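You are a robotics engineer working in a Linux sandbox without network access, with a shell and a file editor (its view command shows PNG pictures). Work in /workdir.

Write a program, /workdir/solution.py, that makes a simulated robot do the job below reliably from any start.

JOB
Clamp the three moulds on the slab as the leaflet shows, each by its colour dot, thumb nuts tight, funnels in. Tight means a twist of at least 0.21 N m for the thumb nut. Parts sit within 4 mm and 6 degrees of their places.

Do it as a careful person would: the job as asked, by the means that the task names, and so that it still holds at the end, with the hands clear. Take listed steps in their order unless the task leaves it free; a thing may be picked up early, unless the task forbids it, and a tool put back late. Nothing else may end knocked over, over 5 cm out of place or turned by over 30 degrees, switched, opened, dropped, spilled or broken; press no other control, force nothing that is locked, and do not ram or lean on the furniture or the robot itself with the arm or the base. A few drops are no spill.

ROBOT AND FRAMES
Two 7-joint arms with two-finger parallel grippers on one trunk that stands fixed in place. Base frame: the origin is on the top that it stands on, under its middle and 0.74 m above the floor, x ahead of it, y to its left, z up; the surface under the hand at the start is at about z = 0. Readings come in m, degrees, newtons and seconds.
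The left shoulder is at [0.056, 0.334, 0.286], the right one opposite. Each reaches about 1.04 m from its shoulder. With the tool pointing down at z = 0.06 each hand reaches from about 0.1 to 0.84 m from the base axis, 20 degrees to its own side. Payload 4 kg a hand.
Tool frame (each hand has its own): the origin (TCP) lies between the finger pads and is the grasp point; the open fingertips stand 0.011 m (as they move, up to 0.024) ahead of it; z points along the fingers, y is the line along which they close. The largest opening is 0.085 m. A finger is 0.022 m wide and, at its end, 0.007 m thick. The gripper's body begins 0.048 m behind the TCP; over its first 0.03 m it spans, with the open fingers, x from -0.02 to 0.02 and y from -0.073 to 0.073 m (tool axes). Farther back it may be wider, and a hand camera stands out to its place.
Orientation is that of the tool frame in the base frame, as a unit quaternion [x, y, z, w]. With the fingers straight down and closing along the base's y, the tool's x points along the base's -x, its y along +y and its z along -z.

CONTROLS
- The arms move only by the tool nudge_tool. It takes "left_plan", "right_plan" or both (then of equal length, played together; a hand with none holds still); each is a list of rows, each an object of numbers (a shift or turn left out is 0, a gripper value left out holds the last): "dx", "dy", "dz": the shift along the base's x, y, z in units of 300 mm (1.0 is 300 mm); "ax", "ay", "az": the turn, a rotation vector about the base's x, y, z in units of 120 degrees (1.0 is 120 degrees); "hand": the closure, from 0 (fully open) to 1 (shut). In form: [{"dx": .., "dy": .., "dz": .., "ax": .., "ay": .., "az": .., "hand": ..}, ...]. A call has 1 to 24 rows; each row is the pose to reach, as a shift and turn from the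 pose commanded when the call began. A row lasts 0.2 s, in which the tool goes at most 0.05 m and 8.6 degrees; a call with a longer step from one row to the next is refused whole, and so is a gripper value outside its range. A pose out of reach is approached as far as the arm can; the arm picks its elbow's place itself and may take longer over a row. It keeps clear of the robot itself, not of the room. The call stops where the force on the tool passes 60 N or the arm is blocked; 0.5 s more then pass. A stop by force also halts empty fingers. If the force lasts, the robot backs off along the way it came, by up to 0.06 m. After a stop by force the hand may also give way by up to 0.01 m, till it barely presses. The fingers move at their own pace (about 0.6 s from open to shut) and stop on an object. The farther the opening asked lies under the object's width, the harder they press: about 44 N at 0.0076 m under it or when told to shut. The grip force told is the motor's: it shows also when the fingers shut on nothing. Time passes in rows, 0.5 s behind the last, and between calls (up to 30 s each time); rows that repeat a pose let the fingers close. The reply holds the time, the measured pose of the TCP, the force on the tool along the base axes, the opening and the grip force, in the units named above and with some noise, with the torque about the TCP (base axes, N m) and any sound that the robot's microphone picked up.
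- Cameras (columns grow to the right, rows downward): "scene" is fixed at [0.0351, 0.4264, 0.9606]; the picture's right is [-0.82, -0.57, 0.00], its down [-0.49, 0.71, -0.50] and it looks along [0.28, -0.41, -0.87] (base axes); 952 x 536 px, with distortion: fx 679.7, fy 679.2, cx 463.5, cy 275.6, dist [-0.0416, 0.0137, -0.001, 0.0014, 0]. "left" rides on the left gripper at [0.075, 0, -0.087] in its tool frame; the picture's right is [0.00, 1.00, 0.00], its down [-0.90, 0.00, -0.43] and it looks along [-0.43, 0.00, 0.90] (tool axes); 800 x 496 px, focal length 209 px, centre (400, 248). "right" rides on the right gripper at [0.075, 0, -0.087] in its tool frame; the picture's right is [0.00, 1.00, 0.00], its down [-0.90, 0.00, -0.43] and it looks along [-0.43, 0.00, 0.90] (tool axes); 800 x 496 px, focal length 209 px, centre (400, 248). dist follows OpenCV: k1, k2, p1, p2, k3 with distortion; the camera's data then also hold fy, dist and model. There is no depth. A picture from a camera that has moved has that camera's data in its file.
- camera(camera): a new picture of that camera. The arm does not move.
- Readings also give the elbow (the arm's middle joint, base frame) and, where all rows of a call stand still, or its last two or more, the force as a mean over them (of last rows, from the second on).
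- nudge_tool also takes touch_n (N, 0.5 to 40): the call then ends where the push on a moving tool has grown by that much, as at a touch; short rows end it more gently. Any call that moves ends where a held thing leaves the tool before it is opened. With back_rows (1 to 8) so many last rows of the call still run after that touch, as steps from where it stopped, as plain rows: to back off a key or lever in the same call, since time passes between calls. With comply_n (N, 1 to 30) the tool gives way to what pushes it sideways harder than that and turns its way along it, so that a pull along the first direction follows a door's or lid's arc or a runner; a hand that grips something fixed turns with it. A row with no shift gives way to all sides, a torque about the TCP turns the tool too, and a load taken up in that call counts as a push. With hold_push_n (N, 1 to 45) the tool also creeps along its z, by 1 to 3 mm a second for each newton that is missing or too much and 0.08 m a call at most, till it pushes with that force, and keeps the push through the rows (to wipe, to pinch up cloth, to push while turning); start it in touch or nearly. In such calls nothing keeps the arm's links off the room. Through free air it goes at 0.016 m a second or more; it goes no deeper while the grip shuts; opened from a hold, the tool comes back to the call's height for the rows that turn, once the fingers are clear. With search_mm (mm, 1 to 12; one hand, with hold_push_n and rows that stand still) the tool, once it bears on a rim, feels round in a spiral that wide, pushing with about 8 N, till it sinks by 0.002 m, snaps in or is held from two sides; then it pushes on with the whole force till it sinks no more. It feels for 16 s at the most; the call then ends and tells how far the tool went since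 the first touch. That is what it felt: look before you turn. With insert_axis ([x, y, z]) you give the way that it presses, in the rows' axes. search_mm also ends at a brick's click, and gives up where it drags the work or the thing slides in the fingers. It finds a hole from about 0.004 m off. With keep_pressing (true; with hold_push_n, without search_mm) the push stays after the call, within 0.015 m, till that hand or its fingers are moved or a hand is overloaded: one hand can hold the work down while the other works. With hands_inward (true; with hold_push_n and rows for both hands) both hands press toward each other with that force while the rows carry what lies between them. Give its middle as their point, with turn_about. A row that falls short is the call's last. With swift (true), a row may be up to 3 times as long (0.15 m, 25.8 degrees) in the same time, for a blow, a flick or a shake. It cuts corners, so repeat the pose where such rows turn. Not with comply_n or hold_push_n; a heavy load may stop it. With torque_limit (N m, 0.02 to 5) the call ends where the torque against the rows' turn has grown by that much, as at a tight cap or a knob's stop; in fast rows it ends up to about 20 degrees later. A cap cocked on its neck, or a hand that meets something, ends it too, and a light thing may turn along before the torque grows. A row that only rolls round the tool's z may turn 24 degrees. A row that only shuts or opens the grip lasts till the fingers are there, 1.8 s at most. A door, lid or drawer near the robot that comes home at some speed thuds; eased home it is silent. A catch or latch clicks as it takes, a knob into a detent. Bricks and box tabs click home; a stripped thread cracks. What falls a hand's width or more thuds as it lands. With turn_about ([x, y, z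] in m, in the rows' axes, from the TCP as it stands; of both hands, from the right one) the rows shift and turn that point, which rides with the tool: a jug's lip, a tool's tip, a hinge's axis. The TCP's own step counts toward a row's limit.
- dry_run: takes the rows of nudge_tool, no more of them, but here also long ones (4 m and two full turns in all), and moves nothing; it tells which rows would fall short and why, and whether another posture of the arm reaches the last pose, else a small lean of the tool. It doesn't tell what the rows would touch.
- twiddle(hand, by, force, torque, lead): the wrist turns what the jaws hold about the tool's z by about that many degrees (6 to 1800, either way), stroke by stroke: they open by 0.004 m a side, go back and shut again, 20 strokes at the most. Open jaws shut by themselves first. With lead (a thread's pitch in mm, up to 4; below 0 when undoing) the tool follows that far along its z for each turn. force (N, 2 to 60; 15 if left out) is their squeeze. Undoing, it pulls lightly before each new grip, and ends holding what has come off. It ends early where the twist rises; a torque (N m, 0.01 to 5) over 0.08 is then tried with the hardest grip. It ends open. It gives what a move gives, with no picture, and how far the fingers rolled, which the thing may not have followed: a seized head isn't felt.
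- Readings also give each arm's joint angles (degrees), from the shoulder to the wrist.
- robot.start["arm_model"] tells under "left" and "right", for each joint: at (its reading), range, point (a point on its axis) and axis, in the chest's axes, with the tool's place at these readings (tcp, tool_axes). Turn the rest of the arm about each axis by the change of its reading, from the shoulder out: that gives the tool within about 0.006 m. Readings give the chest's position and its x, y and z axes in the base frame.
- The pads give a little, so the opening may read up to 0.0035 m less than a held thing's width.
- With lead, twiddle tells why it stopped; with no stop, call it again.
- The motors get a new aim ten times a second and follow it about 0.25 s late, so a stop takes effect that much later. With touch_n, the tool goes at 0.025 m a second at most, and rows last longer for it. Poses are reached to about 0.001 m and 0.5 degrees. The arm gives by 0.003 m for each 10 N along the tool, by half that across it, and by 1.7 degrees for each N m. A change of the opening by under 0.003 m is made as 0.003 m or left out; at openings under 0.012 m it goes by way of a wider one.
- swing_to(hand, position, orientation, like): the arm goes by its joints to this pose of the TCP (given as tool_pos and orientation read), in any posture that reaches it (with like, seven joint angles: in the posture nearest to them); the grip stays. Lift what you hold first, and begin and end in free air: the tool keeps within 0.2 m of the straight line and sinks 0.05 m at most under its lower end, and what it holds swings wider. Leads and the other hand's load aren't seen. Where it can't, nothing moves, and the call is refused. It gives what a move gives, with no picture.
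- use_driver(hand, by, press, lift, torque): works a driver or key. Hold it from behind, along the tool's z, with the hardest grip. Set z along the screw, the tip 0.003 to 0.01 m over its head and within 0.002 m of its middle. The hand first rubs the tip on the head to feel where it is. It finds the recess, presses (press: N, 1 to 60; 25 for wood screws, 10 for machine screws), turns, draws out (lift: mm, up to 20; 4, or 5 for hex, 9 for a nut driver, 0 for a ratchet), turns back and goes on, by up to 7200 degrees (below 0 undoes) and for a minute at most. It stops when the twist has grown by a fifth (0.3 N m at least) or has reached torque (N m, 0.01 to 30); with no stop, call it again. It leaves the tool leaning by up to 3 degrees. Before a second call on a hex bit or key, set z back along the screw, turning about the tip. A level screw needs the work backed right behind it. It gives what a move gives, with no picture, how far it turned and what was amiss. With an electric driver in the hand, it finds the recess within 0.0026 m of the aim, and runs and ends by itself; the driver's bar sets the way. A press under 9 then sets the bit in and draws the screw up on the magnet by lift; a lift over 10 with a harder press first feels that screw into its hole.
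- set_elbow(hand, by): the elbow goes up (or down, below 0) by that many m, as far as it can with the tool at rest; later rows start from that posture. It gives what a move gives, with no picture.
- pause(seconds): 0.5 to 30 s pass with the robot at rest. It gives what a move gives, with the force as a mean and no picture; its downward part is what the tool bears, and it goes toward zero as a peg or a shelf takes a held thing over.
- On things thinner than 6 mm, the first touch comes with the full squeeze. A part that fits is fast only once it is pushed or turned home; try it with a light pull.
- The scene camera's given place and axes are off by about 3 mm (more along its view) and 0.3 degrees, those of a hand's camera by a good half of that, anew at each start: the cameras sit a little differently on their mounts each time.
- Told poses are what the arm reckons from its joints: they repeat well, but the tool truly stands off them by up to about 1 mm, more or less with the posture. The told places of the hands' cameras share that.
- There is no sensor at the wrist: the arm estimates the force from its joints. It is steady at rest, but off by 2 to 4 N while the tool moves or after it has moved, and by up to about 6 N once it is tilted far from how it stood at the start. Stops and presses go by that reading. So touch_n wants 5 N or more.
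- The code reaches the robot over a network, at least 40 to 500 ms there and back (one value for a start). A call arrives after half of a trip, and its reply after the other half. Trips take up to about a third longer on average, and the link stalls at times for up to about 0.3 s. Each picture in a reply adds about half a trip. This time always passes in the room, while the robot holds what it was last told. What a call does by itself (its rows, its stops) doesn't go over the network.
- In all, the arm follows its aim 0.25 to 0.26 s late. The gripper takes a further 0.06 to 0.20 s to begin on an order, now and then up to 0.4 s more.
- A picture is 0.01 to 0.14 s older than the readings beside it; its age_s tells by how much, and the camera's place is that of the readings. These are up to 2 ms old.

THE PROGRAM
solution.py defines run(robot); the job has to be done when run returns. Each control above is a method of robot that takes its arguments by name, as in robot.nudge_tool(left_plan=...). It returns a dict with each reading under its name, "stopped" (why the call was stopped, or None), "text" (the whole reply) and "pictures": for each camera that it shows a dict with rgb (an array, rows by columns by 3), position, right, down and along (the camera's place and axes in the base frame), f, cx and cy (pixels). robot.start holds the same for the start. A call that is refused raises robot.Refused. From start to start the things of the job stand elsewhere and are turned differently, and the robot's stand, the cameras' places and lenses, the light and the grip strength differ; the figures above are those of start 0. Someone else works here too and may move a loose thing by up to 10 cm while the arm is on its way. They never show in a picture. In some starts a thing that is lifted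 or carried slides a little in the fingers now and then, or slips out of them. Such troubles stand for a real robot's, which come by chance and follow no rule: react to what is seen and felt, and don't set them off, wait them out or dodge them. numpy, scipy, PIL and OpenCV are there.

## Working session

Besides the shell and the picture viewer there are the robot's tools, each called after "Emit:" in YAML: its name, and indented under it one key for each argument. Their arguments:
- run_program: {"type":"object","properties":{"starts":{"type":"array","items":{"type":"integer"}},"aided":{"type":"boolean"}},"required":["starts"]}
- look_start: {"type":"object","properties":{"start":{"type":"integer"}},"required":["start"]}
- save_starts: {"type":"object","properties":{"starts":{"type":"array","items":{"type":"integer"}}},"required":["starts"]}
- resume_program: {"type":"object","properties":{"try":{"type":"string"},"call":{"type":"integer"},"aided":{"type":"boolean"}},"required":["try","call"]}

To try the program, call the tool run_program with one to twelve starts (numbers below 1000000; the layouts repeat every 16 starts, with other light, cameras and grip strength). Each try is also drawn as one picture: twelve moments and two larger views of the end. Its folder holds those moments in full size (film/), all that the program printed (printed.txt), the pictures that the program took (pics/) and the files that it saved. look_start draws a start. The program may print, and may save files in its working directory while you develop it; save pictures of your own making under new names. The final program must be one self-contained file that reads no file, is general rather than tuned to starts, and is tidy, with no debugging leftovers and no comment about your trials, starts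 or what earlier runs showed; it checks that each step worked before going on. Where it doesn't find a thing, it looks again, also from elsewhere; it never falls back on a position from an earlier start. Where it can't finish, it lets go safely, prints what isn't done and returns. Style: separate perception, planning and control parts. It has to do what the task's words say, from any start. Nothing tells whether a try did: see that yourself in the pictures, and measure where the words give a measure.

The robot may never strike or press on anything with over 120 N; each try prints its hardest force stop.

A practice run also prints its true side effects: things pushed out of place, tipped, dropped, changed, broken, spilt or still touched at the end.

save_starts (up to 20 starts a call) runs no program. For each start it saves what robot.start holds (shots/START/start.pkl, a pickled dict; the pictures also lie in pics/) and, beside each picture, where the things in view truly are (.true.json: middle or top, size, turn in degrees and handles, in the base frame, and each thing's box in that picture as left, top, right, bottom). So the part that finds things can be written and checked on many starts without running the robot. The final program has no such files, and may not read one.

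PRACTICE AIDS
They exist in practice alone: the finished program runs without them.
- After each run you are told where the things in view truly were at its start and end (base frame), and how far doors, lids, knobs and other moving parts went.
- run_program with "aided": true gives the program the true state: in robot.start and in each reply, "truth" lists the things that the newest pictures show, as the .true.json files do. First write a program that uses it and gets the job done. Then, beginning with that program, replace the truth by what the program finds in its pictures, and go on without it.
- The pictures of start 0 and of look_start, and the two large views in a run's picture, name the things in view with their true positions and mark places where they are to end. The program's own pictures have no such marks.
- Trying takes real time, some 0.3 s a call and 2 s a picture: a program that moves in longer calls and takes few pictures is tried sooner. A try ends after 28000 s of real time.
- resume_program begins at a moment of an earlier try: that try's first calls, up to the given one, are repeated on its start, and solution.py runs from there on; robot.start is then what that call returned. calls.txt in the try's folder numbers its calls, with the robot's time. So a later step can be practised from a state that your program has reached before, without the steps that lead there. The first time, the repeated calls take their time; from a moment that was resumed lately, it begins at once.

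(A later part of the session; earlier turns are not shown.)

```bash
cd /workdir; cat src/60_skills.py
```

```text
# ============================================================================
# Control: getting about and looking round
# ============================================================================

SURVEY_HEIGHT = 0.33
SURVEY_SPOTS = ((0.28, 0.12), (0.56, 0.13), (0.53, 0.48), (0.27, 0.6))  # for the left hand; it parks at the last
OTHER_SPOTS = ((0.36, 0.04), (0.66, 0.05), (0.68, 0.32), (0.38, 0.36), (0.27, 0.6))
WIDE_LOOKS, CLOSE_LOOKS = ((0.17, 0.04), (0.17, 0.12), (0.27, 0.04)), ((0.11, 0.07), (0.17, 0.1), (0.17, 0), (0.27, 0))
SURE_MERIT = 1.1


class Scout:
    """Moves the arms through free air and keeps the bench up to date with their cameras."""

    def __init__(self, robot):
        link = Link(robot)
        self.arms = {side: Arm(link, side) for side in ("left", "right")}
        self.arms["left"].other, self.arms["right"].other = self.arms["right"], self.arms["left"]
        self.bench, self.parks, self.surveys = Bench(), {}, 0
        self.working, self.held, self.in_hand = self.arms["left"], None, None

    def space(self, arm):
        things = [thing for thing in self.bench.things if thing is not self.held]
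        return Space(arm.chain, things, self.bench.clutter, arm.other.chain, arm.other.joints)

    def travel(self, arm, joints):
        """Bring the arm, with what it holds, to a posture: straight if that ends near it, else by swings."""
        space, target, balls = self.space(arm), arm.chain.tool_at(joints), hand_balls(arm.opening)
        if self.held:
            balls = np.vstack([balls, load_balls(self.held.kind, self.in_hand)])
        end, room = space.glide(arm.joints[None], arm.pose, target, balls)
        needed = min(0.02, space.room(np.array([arm.joints, joints]), balls).min() - 0.002)
        if room[0] > max(needed, 0) and np.abs(end[0] - joints).max() < 0.15:
            arm.move(target)
            return
        route = space.route(arm.joints, joints, balls)
        if route is None:
            raise Trouble(f"the {arm.side} arm has no free way")
        for stop in route:
            arm.swing(stop)

    def visit(self, arm, *targets):
        """Go to the handiest of some poses and open the empty hand there; returns whether one could be reached."""
        space, balls, options = self.space(arm), hand_balls(FULL_OPENING), []
        for target in targets:
            joints, costs = space.stances(target, balls)
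            options += zip(costs + np.abs(joints - arm.joints).max(1, initial=0) / 3, joints)
        for _, joints in sorted(options, key=lambda option: option[0])[:9:3]:
            try:
                self.travel(arm, joints)
                arm.set_opening(FULL_OPENING)
                return True
            except Moved:
                self.withdraw(arm)
                break
            except Trouble as trouble:
                LOG("visit", trouble)
                continue
        return False

    def withdraw(self, arm):
        """Back the hand away from the parts, straight up if there is room for that."""
        rise, space = min(0.15 - arm.pose[2, 3], 0.1), self.space(arm)
        ways = [share * rise * way for share in (1, 0.4) for way in (Z, -arm.pose[:3, 2])] if rise > 0.01 else []
        for way in ways:
            end, valid = arm.chain.follow(arm.joints[None], pose(way) @ arm.pose, 8)
            if valid[0] and space.room(np.linspace(arm.joints, end[0], 5)[2:], hand_balls(arm.opening)).min() > -0.003:
                arm.creep(arm.pose[:3, 3] + way, 0.005, 15)
                return

    def park(self, arm):
        if arm.side in self.parks and np.abs(arm.joints - self.parks[arm.side]).max() > 0.2:
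            self.travel(arm, self.parks[arm.side])

    def take_arm(self, side):
        """The arm, with its camera calibrated and the other arm out of its way."""
        arm = self.arms[side]
        self.park(arm.other)
        self.working = arm
        if arm.mount_error is None and self.bench.one("slab"):
            self.calibrate(arm)
        return arm

    def calibrate(self, arm):
        """Find how the hand's camera sits by looking at the slab with the hand turned three ways."""
        slab, space, balls = self.bench.one("slab"), self.space(arm), hand_balls(arm.opening)
        outward, plans = unit((slab.middle - arm.chain.shoulder) * [1, 1, 0]), []
        for height, reach in itertools.product((0.14, 0.2, 0.27), (0, 0.08, -0.08, 0.16)):
            for place in turns_of(pose(slab.pose[:3, 3] + reach * outward + height * Z) @ turn(Z, yaw_of(slab.pose)), 8):
                joints, costs = space.stances(place @ DOWN, balls)
                for sense in (1, -1) if len(joints) else ():
                    room = space.glide(joints, place @ DOWN, place @ turn(Z, sense * 170) @ DOWN, balls)[1]
                    plans += [(cost + np.abs(start - arm.joints).max() / 3, start, sense)
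                              for start, cost, free in zip(joints, costs, room) if free > 0.02]
            if plans:
                break
        else:
            arm.mount_error = np.eye(4)
            return
        _, start, sense = min(plans, key=lambda plan: plan[0])
        self.travel(arm, start)
        views = [arm.look()]
        for _ in range(2):
            arm.move(pose(arm.pose[:3, 3]) @ turn(Z, sense * 85) @ pose(rotation=arm.pose[:3, :3]))
            views.append(arm.look())
        result = estimate_mount(views, slab, self.bench.near(slab.middle, 0.3, slab))
        LOG("mount", arm.side, result and P6(result[0]), result and P6(result[1]))
        if result is None and self.surveys < 2:
            raise Moved("the slab is not where it was")
        arm.mount_error = result[0] if result else np.eye(4)
        self.bench.move_slab(result[1] if result else slab.pose)

    def survey(self):
        """Views of the whole table from both hands, which end parked; every second survey is from other places."""
        views, spots = [], OTHER_SPOTS if self.surveys % 2 else SURVEY_SPOTS
        for arm in self.arms.values() if not self.surveys else ():
            arm.move(shift(z=max(SURVEY_HEIGHT - arm.pose[2, 3], 0)) @ arm.pose)
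        self.surveys += 1
        for arm in sorted(self.arms.values(), key=lambda arm: abs(arm.pose[1, 3])):
            sign = 1 if arm.side == "left" else -1
            for x, y in spots:
                if self.visit(arm, shift(x, sign * y, SURVEY_HEIGHT) @ turn(Z, sign * 90) @ DOWN):
                    views.append(arm.look())
            self.parks.setdefault(arm.side, arm.joints)
            self.park(arm)
        return views

    def take_stock(self):
        """Survey the table and bring the bench up to date; returns the views."""
        views = self.survey()
        self.bench.recheck(views)
        self.bench.find_missing(views)
        self.bench.map_clutter(views)
        LOG("stock: missing", self.bench.missing(), self.bench.dots)
        return views

    def look_round(self, point, looks, bearings=(0, 120, 240)):
        """Views of a point from several sides; looks are pairs of the hand's height and its distance, the best first."""
        views, fixed = [], self.working
        for arm in sorted(self.arms.values(), key=lambda arm: np.linalg.norm(arm.chain.shoulder - point) - 0.15 * (arm is fixed)):
            self.take_arm(arm.side)
            for bearing in sorted(bearings, key=lambda bearing: (bearing - yaw_of(arm.pose @ DOWN) + 60) % 360):
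                for height, back in looks:
                    place = shift(*point[:2], max(height, point[2] + 0.08))
                    if self.visit(arm, *(place @ turn(Z, bearing + aside) @ shift(x=-back) @ DOWN for aside in (0, 30, -30))):
                        views.append(arm.look())
                        break
            if len(views) >= min(len(bearings), 2):
                break
        return views

    def search(self, kind, colour):
        """Look for a missing part about where it was last seen, and failing that all over the table."""
        point = self.bench.last_seen.pop((kind, colour), None)
        if (kind, colour) not in self.bench.missing():
            return
        if point is not None and kind in GRIPS:
            if self.follow_up(self.look_round(point, WIDE_LOOKS), area_about(point, 0.32), kind, colour):
                return
        views = self.take_stock()
        if (kind, colour) in self.bench.missing() and kind in GRIPS:
            self.follow_up(views, WORK_AREA, kind, colour)

    def follow_up(self, views, area, kind, colour):
        """Take a close look at whatever may be the part in these views; returns whether it was found."""
        guesses = FallenFinder(views, area, self.bench.things, kind, colour).guesses() if views else []
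        LOG("guesses", [(round(m, 2), t.middle.round(3), round(tilt_of(t.pose))) for m, t in guesses])
        for _, guess in [guess for guess in guesses if self.bench.clutter.is_over_table(guess[1].middle[None])][:3]:
            facing = np.degrees(np.arctan2(guess.pose[1, 2], guess.pose[0, 2]))
            close = self.look_round(guess.middle, CLOSE_LOOKS, facing + np.array([0, 120, 240]))
            area = area_about(guess.middle, 0.07 + SHAPES[kind].size[0] / 2)
            for merit, thing in FallenFinder(close, area, self.bench.things, kind, colour).guesses(guess.pose)[:1] if close else ():
                LOG("close look", thing.name, round(merit, 2), thing.middle.round(3), round(tilt_of(thing.pose)))
                for view in close: DRAW(view, self.bench.things + [thing], "search")
                if merit > SURE_MERIT:
                    self.bench.add(thing)
                    return True
        return False


# ============================================================================
# Control: taking parts and seating them
# ============================================================================

NUT_TORQUE = 0.32
SEATED = 0.0035


class Fitter(Scout):
    """Carries out transfers, and makes good what goes wrong in them."""

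    transfer = None

    def planner(self, thing):
        chains, postures = ({side: getattr(arm, name) for side, arm in self.arms.items()} for name in ("chain", "joints"))
        return Planner(self.bench, chains, self.parks, postures, thing)

    def plan(self, things, seat):
        """One of the things and a transfer for it: to the seat if there is one, else to a stop on the way."""
        for way, planner in itertools.product((Planner.direct, Planner.relay), map(self.planner, things)):
            if transfer := way(planner, seat):
                return planner.thing, transfer
        raise Trouble(f"there is no way to move the {things[0].name}")

    def carry_out(self, thing, transfer):
        LOG("=== transfer", thing.name, transfer.side, round(transfer.cost, 1), transfer.seat.anchor is not None, "lean %.0f %.0f" % (angle(transfer.pick.tool[:3, 2], -Z), angle(transfer.put.tool[:3, 2], -Z)))
        arm, self.transfer = self.take_arm(transfer.side), transfer
        thing.shunned += ((transfer.side, transfer.grasp.tool),)
        to_screw = thing.kind == "nut" and transfer.seat.anchor
        self.reach(arm, thing)
        if to_screw and transfer.seat.bears(thing):
            self.tighten(arm, thing)
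        else:
            self.lift(arm, thing)
            self.travel(arm, transfer.put.joints)
            (self.screw_on if to_screw else self.put)(arm)
        arm.set_opening(transfer.put.opening)
        thing.pose, self.held = transfer.seat.pose(transfer.place), None
        arm.nudge(transfer.put.way, step=0.02)
        if transfer.seat.anchor and transfer.seat.anchor.kind != "holder":
            self.check_seated(thing, arm.look())
        elif not self.bench.check_loose(arm.look(), thing, True):
            self.bench.lose(thing)
        thing.shunned = ()

    def reach(self, arm, thing):
        """Bring the open fingers round a part."""
        stance, grasp = self.transfer.pick, self.transfer.grasp
        back = pose(0.04 * unit(stance.way))
        arm.set_opening(stance.opening)
        self.travel(arm, stance.joints)
        for _ in range(2):
            view = arm.look()
            shown = self.bench.review(view, thing)
            DRAW(view, self.bench.things, "pick")
            goal = self.keeping_spin(thing, thing.pose, stance.tool @ inverse(grasp.tool)) @ grasp.tool
            offset, rotation = difference(stance.tool, goal)
            LOG("pick", thing.name, shown, D(offset, rotation))
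            if not shown or np.linalg.norm(offset) > 0.012 or np.linalg.norm(rotation) > 12:
                raise Trouble(f"the {thing.name} is not where it was")
            arm.move(back @ goal)
        arm.align(back @ goal)
        if arm.creep(goal[:3, 3] + 0.003 * unit(stance.way), 0.004) or arm.creep(goal[:3, 3], 0.0015):
            raise Trouble(f"the fingers met something at the {thing.name}")
        arm.align(goal, 0.0005)

    def lift(self, arm, thing):
        """Grip the part between the fingers and take it from its place."""
        stance, grasp, goal = self.transfer.pick, self.transfer.grasp, arm.pose
        arm.set_opening(0.0)
        LOG("gripped", arm.opening, grasp.width, arm.reading("gripper_force"), arm.reading("contact_force"))
        if not self.grips(arm, thing):
            arm.set_opening(stance.opening)
            self.bench.lose(thing)
            raise Trouble(f"the {thing.name} did not come between the fingers")
        self.held, self.in_hand = thing, inverse(grasp.tool)
        if arm.creep(goal[:3, 3] + 0.012 * unit(stance.way), 0.004, 15):
            arm.creep(goal[:3, 3], 0.002)
            arm.set_opening(stance.opening)
            self.held = None
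            raise Trouble(f"the {thing.name} is stuck")
        arm.move(pose(stance.way) @ goal, 0.02, 0.02)
        self.check_hold(arm, arm.look())

    def grips(self, arm, thing):
        """Whether the fingers stand as far apart as they should with the part between them."""
        least, most = {"nut": (-0.003, 0.0025), "funnel": (-0.003, 0.001)}.get(thing.kind, (-0.005, 0.002))
        return least < arm.opening - self.transfer.grasp.width < most

    @staticmethod
    def keeping_spin(thing, place, former):
        """A round part's new pose, with no more turn about its axis than it had in a former one."""
        if thing.kind not in ROUND:
            return place
        hinge = np.cross(former[:3, 2], place[:3, 2]) + 1e-12
        return pose(place[:3, 3]) @ turn(hinge, angle(former[:3, 2], place[:3, 2])) @ pose(rotation=former[:3, :3])

    def check_hold(self, arm, view):
        """Make sure that the part is in the fingers and measure how it sits there; returns how well its outline fits."""
        thing, grasp = self.held, self.transfer.grasp
        if not self.grips(arm, thing):
            raise Trouble(f"the {thing.name} is not in the fingers")
        thing.pose, solids = view.tool @ self.in_hand, self.bench.near(view.tool[:3, 3], 0.1, thing)
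        pressed = replace(thing)
        if thing.kind in SOFT:
            pressed.pressed = thing.shape.squeezed(np.abs(grasp.tool[:3, 1]).argmax(), arm.opening - 0.0005)
        fits = [fit_outline([view], pressed, solids, spread_of(2, 0.7, 2, 0.5, 2, 0.5), view.tool @ shift(z=0.015))]
        if fits[0].agreement < CLOSE_AGREEMENT:
            slid = spread_of(5, 0.7, 5, 0.5, 8, 12 if thing.kind == "nut" else 0.5)
            fits.append(fit_outline([view], pressed, solids, slid, view.tool @ shift(z=0.015)))
        fit = fits[-1] if fits[-1].agreement > fits[0].agreement + 0.1 else fits[0]
        LOG("in hand", P6(shift(z=-0.015) @ inverse(view.tool) @ fit.pose @ grasp.tool @ shift(z=0.015)), "agr %.2f" % fit.agreement, fit.points, len(fits), (fit.errors * [1e3, 1e3, 1e3, 57, 57, 57]).round(2))
        if fit.agreement > 0.4:
            thing.pose, self.in_hand = fit.pose, inverse(view.tool) @ fit.pose
        return fit.agreement

    def aim(self, arm):
        """The pose of the tool that puts the part in its seat, from a fresh view of both."""
        view, thing, seat = arm.look(), self.held, self.transfer.seat
        if self.check_hold(arm, view) < GOOD_AGREEMENT and thing.kind == "funnel":
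            raise Trouble("the funnel is askew in the fingers")
        base = self.bench.sight(view, seat.anchor) if seat.anchor else np.eye(4)
        DRAW(view, self.bench.things, "aim")
        if base is None:
            raise Moved(f"the {seat.anchor.name} is not where it was")
        goal = self.keeping_spin(thing, base @ self.transfer.place, thing.pose) @ inverse(self.in_hand)
        if angle(goal[:3, 2], self.transfer.put.tool[:3, 2]) > 15:
            raise Trouble(f"the {thing.name} has turned in the fingers")
        return goal

    def line_up(self, arm, height):
        """Bring the held part to a height above its seat; returns the tool's pose for the seat itself."""
        for _ in range(4):
            goal = self.aim(arm)
            above = shift(z=height) @ goal
            offset, rotation = difference(arm.pose, above)
            LOG("line up", D(offset, rotation))
            if np.linalg.norm(offset[:2]) > 0.004 or np.linalg.norm(rotation) > 2:
                arm.move(shift(z=max(-offset[2], 0)) @ above)
            if np.linalg.norm(offset) < 0.003 and np.linalg.norm(rotation) < 1.5:
                break
            if offset[2] < -0.003 and arm.creep(above[:3, 3], 0.005, 12):
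                raise Trouble(f"the {self.held.name} met something on its way down")
            arm.move(above, 0.015)
        arm.align(above)
        return goal

    def slide_in(self, arm, goal):
        """Lower the part into its seat, feeling round where it catches; returns whether it got to the bottom."""
        bottom, depth = goal[2, 3], self.transfer.seat.depth
        slack = 0.006 if not depth else 0.003 if depth > PIN else 0.002
        for attempt in range(4):
            for height, step in ((depth - 0.005, 0.001), (0.003, 0.002), (-0.002, 0.001)):
                if max(bottom + height, bottom - 0.002) < arm.pose[2, 3] and arm.lower(bottom + max(height, -0.002), step):
                    break
            LOG("lowered", D(*difference(goal, arm.pose)), arm.reading("contact_force"))
            may_tilt = depth and self.held.kind in LONG and not attempt  # with one end caught on its stud
            if arm.pose[2, 3] - bottom < (0.0008 if may_tilt else slack):
                return True
            sank = depth and arm.feel_in()
            LOG("felt", D(*difference(goal, arm.pose)), arm.reading("contact_force"), sank)
            if not sank or arm.pose[2, 3] - bottom < 0.001:
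                return arm.pose[2, 3] - bottom < slack
        return False

    def put(self, arm):
        clear = self.transfer.seat.depth + 0.005
        for _ in range(3):
            goal = self.line_up(arm, clear)
            if self.slide_in(arm, goal):
                return
            DRAW(arm.look(), self.bench.things, "stuck")
            arm.creep(np.r_[arm.pose[:2, 3], goal[2, 3] + clear + 0.003], 0.004, 20)
        raise Trouble(f"the {self.held.name} does not go in")

    def screw_on(self, arm):
        """Set the nut on its stud and turn it down until it is tight."""
        nut, depth = self.held, self.transfer.seat.depth
        for _ in range(4):
            bottom = self.line_up(arm, depth + 0.004)[2, 3]
            arm.lower(bottom - 0.002, 0.001)
            LOG("nut touch", round(1e3 * (arm.pose[2, 3] - bottom), 1), arm.reading("contact_force"))
            is_on = arm.pose[2, 3] < bottom + depth - 0.0012 or arm.feel_in()
            to_seat = difference(arm.pose, self.aim(arm))[0]
            LOG("nut check", is_on, (1e3 * to_seat).round(1))
            is_on = is_on and np.linalg.norm(to_seat[:2]) < 0.0025 and -to_seat[2] < depth - 0.0006
            if not is_on and arm.creep(arm.pose[:3, 3] + 0.007 * Z, 0.001, 7):  # the thread holds it after all
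                is_on = arm.lower(bottom - 0.002, 0.001)
            if is_on:
                height = self.transfer.seat.pose(self.transfer.place)[2, 3] + THREAD
                nut.pose, self.held = shift(*(arm.pose @ self.in_hand)[:2, 3], height), None
                self.tighten(arm, nut)
                return
        raise Trouble("the nut does not find its stud")

    def tighten(self, arm, nut):
        """Turn a nut down its stud in bouts, between which the open fingers are set square round it again."""
        grasp, bottom = self.transfer.grasp, self.transfer.seat.pose(self.transfer.place)[2, 3]
        for bout in range(8):
            is_tight, sunk = arm.twiddle(1800 if bout else 30, NUT_TORQUE)
            if arm.opening < grasp.width - 0.005:
                self.bench.lose(nut)
                raise Trouble("the nut has come off its stud")
            if is_tight and bout:
                return
            nut.pose[2, 3] = max(nut.pose[2, 3] - sunk, bottom)
            arm.set_opening(max(arm.opening, grasp.width + 0.008))
            square = pose(nut.pose[:3, 3] + grasp.tool[2, 3] * Z) @ turn(Z, yaw_of(arm.pose @ DOWN)) @ DOWN
            LOG("square", D(*difference(arm.pose, square)))
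            arm.nudge(*difference(arm.pose, square), 0.002, touch_n=8)
        raise Trouble("the nut does not come tight")

    def check_seated(self, thing, view):
        """Make sure that a part sits in its place on the slab, with more looks from elsewhere if in doubt."""
        thing.fitted = True
        results = [self.bench.misfit(view, thing)]
        DRAW(view, self.bench.things, "after")
        if results[0][0] is None or results[0][0] > SEATED:
            for other in self.look_round(thing.middle, CLOSE_LOOKS, yaw_of(view.tool @ DOWN) + np.array([90, 200])):
                results.append(self.bench.misfit(other, thing))
                DRAW(other, self.bench.things, "after")
        results = sorted((result for result in results if result[0] is not None), key=lambda result: result[0])
        results = results or [(np.inf, thing.pose)]
        if results[(len(results) - 1) // 2][0] > SEATED:
            thing.fitted, thing.pose = False, results[0][1]
            if results[0][0] == np.inf:
                self.bench.lose(thing)
            raise Trouble(f"the {thing.name} does not sit in its place")

    def check_funnels(self):
        """A last look at the funnels, the only parts that nothing holds down."""
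        for view in self.look_round(self.bench.one("bar").middle, CLOSE_LOOKS, yaw_of(self.bench.one("bar").pose) + np.array([90])):
            for funnel in self.bench.all("funnel"):
                self.check_seated(funnel, view)

    def recover(self):
        """After a trouble: set down a part that is still held, give up one that is not, and draw the hand away."""
        arm, thing = self.working, self.held
        arm.settle()
        if thing:
            with suppress(Trouble):
                self.set_down(arm)
            LOG("DROPPED", thing.name, P6(arm.pose), arm.opening)
            thing.pose, self.held = arm.pose @ self.in_hand, None
            self.bench.lose(thing)
        self.withdraw(arm)

    def set_down(self, arm):
        """Leave what the hand still holds on bare table, or failing that on whatever is under it."""
        if arm.opening > 0.004:
            self.withdraw(arm)
            stance = self.planner(self.held).set_down(arm.side, Grasp(inverse(self.in_hand), arm.opening + 0.001, 0))
            if stance:
                with suppress(Trouble):
                    self.travel(arm, stance.joints)
                arm.settle()
        if arm.opening > 0.004:
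            ground = arm.pose[2, 3] - apply(arm.pose @ self.in_hand, self.held.shape.corners)[:, 2].min()
            if not arm.lower(ground + 0.008, 0.003):
                arm.lower(ground - 0.01, 0.001)
            arm.set_opening(arm.opening + 0.012)
```

```bash
cd /workdir; cat src/00_header.py src/10_geometry.py src/20_parts.py
```

```text
"""Clamp three moulds on the slab: frame, blocks, covers, bar, thumb nuts, funnels."""

import copy
import itertools
from contextlib import suppress
from dataclasses import dataclass, field, replace
from functools import cached_property

import cv2
import numpy as np
from scipy import ndimage
from scipy.sparse.csgraph import shortest_path
from scipy.spatial.transform import Rotation

# ============================================================================
# Geometry: poses are 4 x 4 matrices, lengths are metres, angles are degrees
# ============================================================================

X, Y, Z = np.eye(3)


def pose(position=(0, 0, 0), rotation=np.eye(3)):
    matrix = np.eye(4)
    matrix[:3, :3], matrix[:3, 3] = rotation, position
    return matrix


def shift(x=0.0, y=0.0, z=0.0):
    return pose((x, y, z))


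def turn(axis, degrees):
    return pose(rotation=Rotation.from_rotvec(np.radians(degrees) * unit(axis)).as_matrix())


def unit(vector):
    vector = np.asarray(vector, float)
    return vector / np.maximum(np.linalg.norm(vector, axis=-1, keepdims=True), 1e-12)


def inverse(matrix):
    return pose(-matrix[:3, :3].T @ matrix[:3, 3], matrix[:3, :3].T)


def apply(matrix, points):
    return np.asarray(points, float) @ matrix[:3, :3].T + matrix[:3, 3]


def twist(step):
    """The pose for six numbers: a shift and a rotation vector in radians."""
    return pose(step[:3], Rotation.from_rotvec(step[3:]).as_matrix())


def difference(start, end):
    """The shift and the rotation vector (degrees) from one pose to another, in base axes."""
    rotation = Rotation.from_matrix(end[:3, :3] @ start[:3, :3].T)
    return end[:3, 3] - start[:3, 3], rotation.as_rotvec(degrees=True)


def between(start, end, share):
    offset, rotation = difference(start, end)
    turned = Rotation.from_rotvec(share * rotation, degrees=True).as_matrix()
    return pose(start[:3, 3] + share * offset, turned @ start[:3, :3])


def distance(first, second):
    return float(np.linalg.norm(first[:3, 3] - second[:3, 3]))


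def angle(first, second):
    return float(np.degrees(np.arccos(np.clip(unit(first) @ unit(second), -1, 1))))


def yaw_of(matrix):
    return float(np.degrees(np.arctan2(matrix[1, 0], matrix[0, 0])))


def tilt_of(matrix):
    return angle(matrix[:3, 2], Z)


def along(axis, position=(0, 0, 0)):
    """A pose whose z lies on the given axis, reached from upright by the shortest turn."""
    hinge = np.cross(Z, axis)
    return pose(position) @ turn(hinge if np.linalg.norm(hinge) > 1e-9 else X, angle(Z, axis))


def turns_of(place, count):
    return [place @ turn(Z, yaw) for yaw in np.arange(count) * 360 / count]


DOWN = turn(Y, 180)


class Solid:
    """A box, or a cylinder along its z, used for hiding and for clearance."""

    def __init__(self, place, half, is_round=False):
        self.place, self.half, self.is_round = place, np.asarray(half, float), is_round

    @classmethod
    def box(cls, xs, ys, zs):
        spans = np.array([xs, ys, zs], float)
        return cls(pose(spans.mean(1)), np.abs(spans[:, 1] - spans[:, 0]) / 2)

    @classmethod
    def rod(cls, start, end, radius):
        start, end = np.array(start, float), np.array(end, float)
        half = (radius, radius, np.linalg.norm(end - start) / 2)
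        return cls(along(end - start, (start + end) / 2), half, True)

    def moved(self, matrix):
        return Solid(matrix @ self.place, self.half, self.is_round)

    def local(self, points):
        return (points - self.place[:3, 3]) @ self.place[:3, :3]

    def gap(self, points):
        """The signed distance of points from the surface."""
        local = np.abs(self.local(points))
        if self.is_round:
            over = np.stack([np.hypot(local[..., 0], local[..., 1]), local[..., 2]], -1) - self.half[1:]
        else:
            over = local - self.half
        return np.linalg.norm(np.maximum(over, 0), axis=-1) + np.minimum(over.max(-1), 0)

    def hides(self, eye, points, grow=0.0):
        """Whether the solid, grown by a margin, lies between the eye and each point."""
        start, half = self.local(eye), self.half + grow
        ray = self.local(points) - start
        ray[np.abs(ray) < 1e-9] = 1e-9
        first, second = (-half - start) / ray, (half - start) / ray
        enter, leave = np.minimum(first, second), np.maximum(first, second)
        if self.is_round:
            square = (ray[:, :2] ** 2).sum(1)
            middle = -(ray[:, :2] @ start[:2]) / square
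            reach = middle ** 2 - (start[:2] @ start[:2] - half[0] ** 2) / square
            reach = np.sign(reach) * np.sqrt(np.abs(reach))
            enter[:, :2], leave[:, :2] = (middle - reach)[:, None], (middle + reach)[:, None]
        return np.maximum(enter.max(1), 0) < np.minimum(leave.min(1), 1)

    def corners(self):
        if self.is_round:
            ring = circle(1.0, 12)[:, :2]
            points = [(x, y, z) for x, y in ring for z in (-1, 1)]
        else:
            points = list(itertools.product((-1, 1), repeat=3))
        return apply(self.place, np.array(points) * self.half)

    def surface(self, spacing):
        """Rows of a point on the surface and its outward normal, which is as long as its patch is large."""
        def cuts(half):
            count = int(np.clip(round(2 * half / spacing), 1, 24))
            return (2 * np.arange(count) + 1 - count) * half / count

        rows = []
        if self.is_round:
            (radius, _, half), ring = self.half, circle(1.0, 14)
            for z in cuts(half):
                rows.append(np.hstack([radius * ring + z * Z, ring * 4 * np.pi * radius * half / len(cuts(half)) / 14]))
            for side, share in itertools.product((-1, 1), (0.5, 0.87)):
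                rows.append(np.hstack([share * radius * ring + side * half * Z, np.tile(side * np.pi * radius ** 2 / 28 * Z, (14, 1))]))
        for axis, side in itertools.product(range(3), () if self.is_round else (-1, 1)):
            lines = [[side * half] if index == axis else cuts(half) for index, half in enumerate(self.half)]
            points = np.array(list(itertools.product(*lines)))
            area = 4 * self.half.prod() / self.half[axis] / len(points)
            rows.append(np.hstack([points, np.tile(side * area * np.eye(3)[axis], (len(points), 1))]))
        rows = np.vstack(rows)
        return np.hstack([apply(self.place, rows[:, :3]), rows[:, 3:] @ self.place[:3, :3].T])


def circle(radius, count):
    turns = np.linspace(0, 2 * np.pi, count, endpoint=False)
    return radius * np.stack([np.cos(turns), np.sin(turns), 0 * turns], 1)


# ============================================================================
# The parts and the robot's body
# ============================================================================

COLOURS = ("pink", "blue", "yellow")
SLAB_TOP, FRAME_FOOT, STUD_TOP, STUD_X = 0.0203, 0.022, 0.090, 0.122
PITCH = 0.060  # between pockets, dots and funnel holes
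STATIONS = (-PITCH, 0.0, PITCH)
DOT_Y = -0.041
RAIL, POST = 0.012, 0.046
BLOCK, PIN, COVER, BAR, HOLDER = 0.0237, 0.006, 0.022, 0.012, 0.027
BAR_TOP = FRAME_FOOT + POST + BAR
NUT, SPOUT, FUNNEL = 0.017, 0.016, 0.044
LEAD, THREAD = 0.00125, 0.0076  # how far a nut goes down in one turn, and in all
LEAFLET_BOARD = shift(y=-0.096) @ turn(X, 60)
SILHOUETTE, MARK, MOUTH = range(3)  # sorts of edge: of the body, on a face, and on a face with shade beyond it


def span(length, middle=0.0):
    return middle - length / 2, middle + length / 2


class Shape:
    """A part's rigid form: its sharp edges, its turned profiles and the solids that fill it."""

    def __init__(self, size):
        self.size = np.array(size)
        self.solids, self.profiles = [], []
        self.edges = np.zeros((0, 13))  # point, tangent, both faces' normals, sort

    def add_edge(self, points, tangents, first, second, sort=SILHOUETTE):
        columns = np.broadcast_arrays(points, tangents, first, second)
        self.edges = np.vstack([self.edges, np.column_stack([*columns, np.full(len(points), sort)])])

    def add_line(self, start, end, first, second):
        length = np.linalg.norm(end - start)
        shares = np.linspace(0.002 / length, 1 - 0.002 / length, int(np.clip(length / 0.003, 2, 50)))
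        self.add_edge(start + shares[:, None] * (end - start), unit(end - start), first, second)

    def add_box(self, xs, ys, zs, hollow=False, footless=False):
        """The edges of a block or, if hollow, of a pocket that goes right through."""
        spans = (xs, ys, zs)
        for axis, i, j in itertools.product(range(3), (0, 1), (0, 1)):
            if (hollow and axis == 2) or (footless and axis != 2 and j == 0):
                continue
            a, b = [other for other in range(3) if other != axis]
            ends = np.zeros((2, 3))
            ends[:, axis], ends[:, a], ends[:, b] = spans[axis], spans[a][i], spans[b][j]
            first = np.eye(3)[a] * (2 * i - 1) * (-1 if hollow else 1)
            self.add_line(*ends, first, np.eye(3)[b] * (2 * j - 1))

    def add_block(self, xs, ys, zs, footless=False):
        self.add_box(xs, ys, zs, footless=footless)
        self.solids.append(Solid.box(xs, ys, zs))

    def add_hole(self, centre, radius):
        ring = circle(1.0, 16)
        self.add_edge(np.array(centre) + radius * ring, np.cross(Z, ring), Z, -ring, MARK)

    @cached_property
    def surface(self):
        """Patches of the outer surface, as Solid.surface gives them."""
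        rows = np.vstack([solid.surface(0.007) for solid in self.solids])
        just_outside = rows[:, :3] + 0.0005 * unit(rows[:, 3:])
        return rows[np.min([solid.gap(just_outside) for solid in self.solids], 0) > 0]

    @cached_property
    def corners(self):
        return np.vstack([solid.corners() for solid in self.solids])

    def squeezed(self, axis, width):
        """The shape of a soft part that is pressed to a width along one of its axes."""
        scale, shape = np.where(np.arange(3) == axis, width / self.size, 1), copy.copy(self)
        shape.edges = np.hstack([self.edges[:, :3] * scale, self.edges[:, 3:]])
        shape.solids = [Solid(self.solids[0].place, self.solids[0].half * scale)] + self.solids[1:]
        return shape

    def outline(self, eye):
        """Rows of point, tangent, way out of the material and sort, as seen from the eye."""
        point, tangent, first, second, sort = np.split(self.edges, [3, 6, 9, 12], axis=1)
        view = unit(eye - point)
        facing_first, facing_second = (first * view).sum(1), (second * view).sum(1)
        shown = np.where(sort[:, 0] == SILHOUETTE, facing_first * facing_second < 0, facing_first > 0.2)
        rows = [np.hstack([point, tangent, second + first * (sort == SILHOUETTE), sort])[shown]]
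        for profile, centre in self.profiles:
            rows += [flanks(low, high, centre, eye) for low, high in zip(profile, profile[1:])]
        rows = np.vstack(rows)
        for solid in self.solids:
            rows = rows[~solid.hides(eye, rows[:, :3], -0.0003)]
        return rows


class FunnelShape(Shape):
    def outline(self, eye):
        """The outline with the shaded mouth and drain where they show; blur widens the rim and the drain."""
        rows, blur = [super().outline(eye)], 0.0055 * np.linalg.norm(eye)
        for height, radius, count, slant in ((FUNNEL, 0.0171 - np.hypot(0.001, blur), 36, 78), (0.0185, np.hypot(0.002, blur), 12, 27)):
            if angle(eye - height * Z, Z) < slant:
                ring = circle(1.0, count)
                rows.append(np.column_stack([height * Z + radius * ring, np.cross(Z, ring), -ring, np.full(count, MOUTH)]))
        return np.vstack(rows)


def flanks(low, high, centre, eye):
    """The two lines along which the eye grazes a cone, given by (radius, height) at both ends."""
    (outward, upward), offset = unit([high[1] - low[1], low[0] - high[0]]), eye - centre
    count = min(int(np.linalg.norm(high - low) / 0.002), 12)
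    if outward < 0.1 or count < 2:
        return np.zeros((0, 10))
    cosine = (low[0] - upward * (offset[2] - low[1]) / outward) / max(np.hypot(*offset[:2]), 1e-6)
    if abs(cosine) > 0.98:
        return np.zeros((0, 10))
    rows = []
    for side in (-1, 1):
        bearing = np.arctan2(offset[1], offset[0]) + side * np.arccos(cosine)
        radial = np.array([np.cos(bearing), np.sin(bearing), 0])
        start, end = (centre + radius * radial + height * Z for radius, height in (low, high))
        rest = np.r_[unit(end - start), outward * radial + upward * Z, SILHOUETTE]
        rows += [np.r_[start + share * (end - start), rest] for share in np.linspace(0.1, 0.9, count)]
    return np.array(rows)


def slab_shape():
    shape = Shape((0.310, 0.110, SLAB_TOP))
    shape.add_block(span(0.310), span(0.110), (0, SLAB_TOP))
    for x in STATIONS:
        shape.add_hole((x, DOT_Y, SLAB_TOP), 0.0079)
    for x in (-STUD_X, STUD_X):
        shape.solids.append(Solid.rod((x, 0, SLAB_TOP), (x, 0, STUD_TOP), 0.004))
    return shape


def frame_shape():
    shape = Shape((0.276, 0.054, POST))
    length, width = 0.0512, 0.0432  # of a pocket
    shape.add_box(span(0.276), span(0.0542), (0, RAIL))
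    for x in STATIONS:
        shape.add_box(span(length, x), span(width), (0, RAIL), hollow=True)
    for side in (-1, 1):
        shape.add_block(span(0.0262, side * STUD_X), span(0.0321), (RAIL, POST), footless=True)
        shape.add_hole((side * STUD_X, 0, POST), 0.0044)
        shape.solids += [
            Solid.box(span(0.276), (side * width / 2, side * 0.027), (0, RAIL)),
            Solid.box(span(PITCH - length, side * PITCH / 2), span(0.054), (0, RAIL)),
            Solid.box((side * (PITCH + length / 2), side * 0.138), span(0.054), (0, RAIL))]
    return shape


def plank_shape(length, width, height, holes=(), radius=0.0):
    shape = Shape((length, width, height))
    shape.add_block(span(length), span(width), (0, height))
    for x in holes:
        shape.add_hole((x, 0, height), radius)
    return shape


def block_shape():
    shape = plank_shape(0.0502, 0.0422, BLOCK)
    for side in (-1, 1):
        foot = np.array([side * 0.0185, side * 0.0145, BLOCK])
        shape.solids.append(Solid.rod(foot, foot + PIN * Z, 0.003))
    return shape


def nut_shape():
    shape = Shape((0.031, 0.0285, NUT))
    ring = circle(1.0, 48)
    ring *= 0.0148 + 0.0011 * np.cos(6 * np.arctan2(ring[:, 1:2], ring[:, :1]))
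    tangents = unit(np.roll(ring, -1, 0) - np.roll(ring, 1, 0))
    for height, facing in ((0.0048, -Z), (NUT, Z)):
        shape.add_edge(ring + height * Z, tangents, facing, np.cross(tangents, Z))
    shape.add_hole((0, 0, NUT), 0.0042)
    shape.solids += [Solid.rod((0, 0, 0.0048), (0, 0, NUT), 0.0137), Solid.rod((0, 0, 0), (0, 0, 0.0048), 0.008)]
    return shape


def funnel_shape():
    shape = FunnelShape((0.036, 0.036, FUNNEL))
    profile = np.array([(0.0042, 0), (0.0042, SPOUT), (0.009, SPOUT), (0.009, 0.018), (0.018, 0.032), (0.018, FUNNEL)])
    shape.profiles.append((profile, np.zeros(3)))
    for before, corner, after, count in (((0, 0), *profile[:2], 10), (*profile[1:4], 20),
                                         (*profile[3:6], 40), (*profile[4:6], (0, FUNNEL), 40)):
        ring = circle(1.0, count)
        normals = [unit((b[1] - a[1]) * ring + (a[0] - b[0]) * Z) for a, b in ((before, corner), (corner, after))]
        shape.add_edge(corner[0] * ring + corner[1] * Z, np.cross(Z, ring), *normals)
    shape.solids += [Solid.rod((0, 0, low), (0, 0, high), radius) for low, high, radius in (
        (0, SPOUT, 0.0042), (SPOUT, 0.025, 0.009), (0.025, 0.032, 0.0135), (0.032, FUNNEL, 0.018))]
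    return shape


def leaflet_shape():
    """A board that leans back on its stand; it faces the way of -y."""
    shape = Shape((0.420, 0.193, 0.265))
    corners = apply(LEAFLET_BOARD, [(-0.21, 0, 0), (0.21, 0, 0), (0.21, 0.305, 0), (-0.21, 0.305, 0)])
    for start, end in zip(corners, np.roll(corners, -1, 0)):
        shape.add_line(start, end, LEAFLET_BOARD[:3, 2], unit((start + end) / 2 - corners.mean(0)))
    shape.edges[:, -1] = MARK
    shape.solids += [Solid.box(span(0.420), (0, 0.305), (-0.006, 0)).moved(LEAFLET_BOARD),
                     Solid.box(span(0.420), span(0.193), (0, 0.004)), Solid.box(span(0.36), (-0.01, 0.03), (0, 0.14))]
    return shape


SHAPES = {
    "slab": slab_shape(),
    "frame": frame_shape(),
    "block": block_shape(),
    "cover": plank_shape(0.0501, 0.0421, COVER, (0,), 0.007),
    "bar": plank_shape(0.276, 0.0322, BAR, STATIONS + (-STUD_X, STUD_X), 0.0046),
    "holder": plank_shape(0.170, 0.0441, HOLDER, STATIONS, 0.0047),
    "nut": nut_shape(),
    "funnel": funnel_shape(),
    "leaflet": leaflet_shape(),
}


@dataclass(eq=False)
class Thing:
    """A part on the bench; the origin of its pose is the middle of its foot."""

    kind: str
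    pose: np.ndarray
    colour: str = ""
    fitted: bool = False  # it is in its place in the assembly
    studied: bool = False  # its pose comes from close looks from several sides
    pressed: Shape | None = None  # its shape while the fingers deform it
    shunned: tuple = ()  # the holds on it that have led to trouble

    @property
    def shape(self):
        return self.pressed or SHAPES[self.kind]

    @property
    def name(self):
        return f"{self.colour} {self.kind}".strip()

    @property
    def material(self):
        return self.colour or {"frame": "wood", "holder": "wood", "bar": "brown"}.get(self.kind, "grey")

    @property
    def middle(self):
        return apply(self.pose, self.shape.size[2] / 2 * Z)

    @property
    def corners(self):
        return apply(self.pose, self.shape.corners)

    def solids(self):
        return [solid.moved(self.pose) for solid in self.shape.solids]

    def bounds(self):
        return Solid(self.pose @ shift(z=self.shape.size[2] / 2), self.shape.size / 2, self.kind in ROUND)


LONG, SOFT, ROUND = ("frame", "bar"), ("block", "cover"), ("nut", "funnel")
LYING_TILT = 65.5  # of a funnel that rests on its spout and its cup
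# The turns that give each part's ways to lie: upright, on a side, upside down.
RESTS = {kind: [np.eye(4)] for kind in SHAPES}
RESTS.update(dict.fromkeys(SOFT, [np.eye(4), turn(X, 90), turn(Y, 90), turn(X, 180)]))
RESTS.update(bar=[np.eye(4), turn(X, 90)], nut=[np.eye(4), turn(Y, 90), turn(Y, 180)],
             funnel=[np.eye(4), turn(Y, LYING_TILT), turn(Y, 90), turn(Y, 180)])


def quarter_turns(place):
    """0 for a part that is about upright, 1 for one on its side and 2 for one that is upside down."""
    return round(tilt_of(place) / 90)


def resting(kind, rotation):
    """The pose of a part that is turned so and rests on the table with its middle over the origin."""
    shape = SHAPES[kind]
    place = rotation @ shift(z=-shape.size[2] / 2)
    return shift(z=-apply(place, shape.corners)[:, 2].min()) @ place


TRUNK = [Solid.rod((0, 0, 0), (0, 0, 0.055), 0.052), Solid.rod((0, 0, 0), (0, 0, 0.08), 0.04),
         Solid.box((-0.11, 0.08), span(0.065), (0.075, 0.115)), Solid.rod((0, 0, 0.1), (-0.16, 0, 0.72), 0.02),
         Solid.box((-0.19, -0.06), span(0.28), (0.72, 0.92))]
CAMERA_MOUNT = shift(0.075, 0, -0.087) @ turn(Y, -25.5) @ turn(Z, 90)
FULL_OPENING = 0.0853
FINGER_WIDTH = 0.022


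def finger_reach(opening):
    """How far the fingertips stand ahead of the tool's origin; they swing on 57 mm links."""
    return -0.0325 + np.sqrt(0.0572 ** 2 - (opening / 2 - 0.005) ** 2)


def hand_balls(opening):
    """Rows of centre and radius, in the tool frame, that cover the gripper and its camera."""
    tip, half = finger_reach(opening), opening / 2
    balls = [(0, y, -0.069, 0.022) for y in (-0.018, 0, 0.018)]
    balls += [(0, 0, z, 0.04) for z in (-0.12, -0.15, -0.19, -0.23, -0.27)]
    balls += [(0.079, 0, -0.098, 0.022), (0.05, 0, -0.113, 0.01), (-0.042, 0, -0.1, 0.024)]
    balls += [(0.058, y, -0.152, 0.024) for y in (-0.028, 0, 0.028)]
    for side in (-1, 1):
        for back, thickness in ((0.001, 0.007), (0.008, 0.010), (0.016, 0.011), (0.026, 0.011), (0.036, 0.011)):
            balls += [(x, side * (half + y), tip - back, 0.001)
                      for x in (-0.01, -0.0033, 0.0033, 0.01) for y in (0.001, thickness - 0.001)]
        knuckle = np.array([half + 0.009, tip - 0.049])
        for share in (0, 0.33, 0.67, 1):
            y, z = (1 - share) * knuckle + share * np.array([0.015, -0.075])
            balls += [(x, side * y, z, 0.011) for x in (-0.009, 0.009)]
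            y, z = (1 - share) * (knuckle + [0.012, -0.003]) + share * np.array([0.064, -0.08])
            balls.append((0, side * y, z, 0.013))
    return np.array(balls)


def hand_solids(opening):
    """The parts of the gripper that stand in its camera's view, in the tool frame."""
    tip, half = finger_reach(opening), opening / 2
    solids = [Solid.box(span(0.062), span(0.08), (-0.2, -0.065)), Solid.box(span(0.026), span(0.05), (-0.07, -0.048))]
    for side in (-1, 1):
        solids += [Solid.box(span(FINGER_WIDTH), (side * half, side * (half + 0.008)), (tip - 0.04, tip)),
                   Solid.box(span(0.016), (side * half, side * (half + 0.013)), (tip - 0.045, tip - 0.015))]
        knuckle = np.array([0, side * (half + 0.009), tip - 0.047])
        for start, end, width in ((knuckle, (0, side * 0.012, -0.08), 0.041),
                                  (knuckle + [0, side * 0.012, -0.002], (0, side * 0.066, -0.085), 0.03)):
            link = Solid.rod(start, end, 0.01)
            solids.append(Solid(link.place, (width / 2, 0.01, link.half[2] + 0.007)))
    return solids
```

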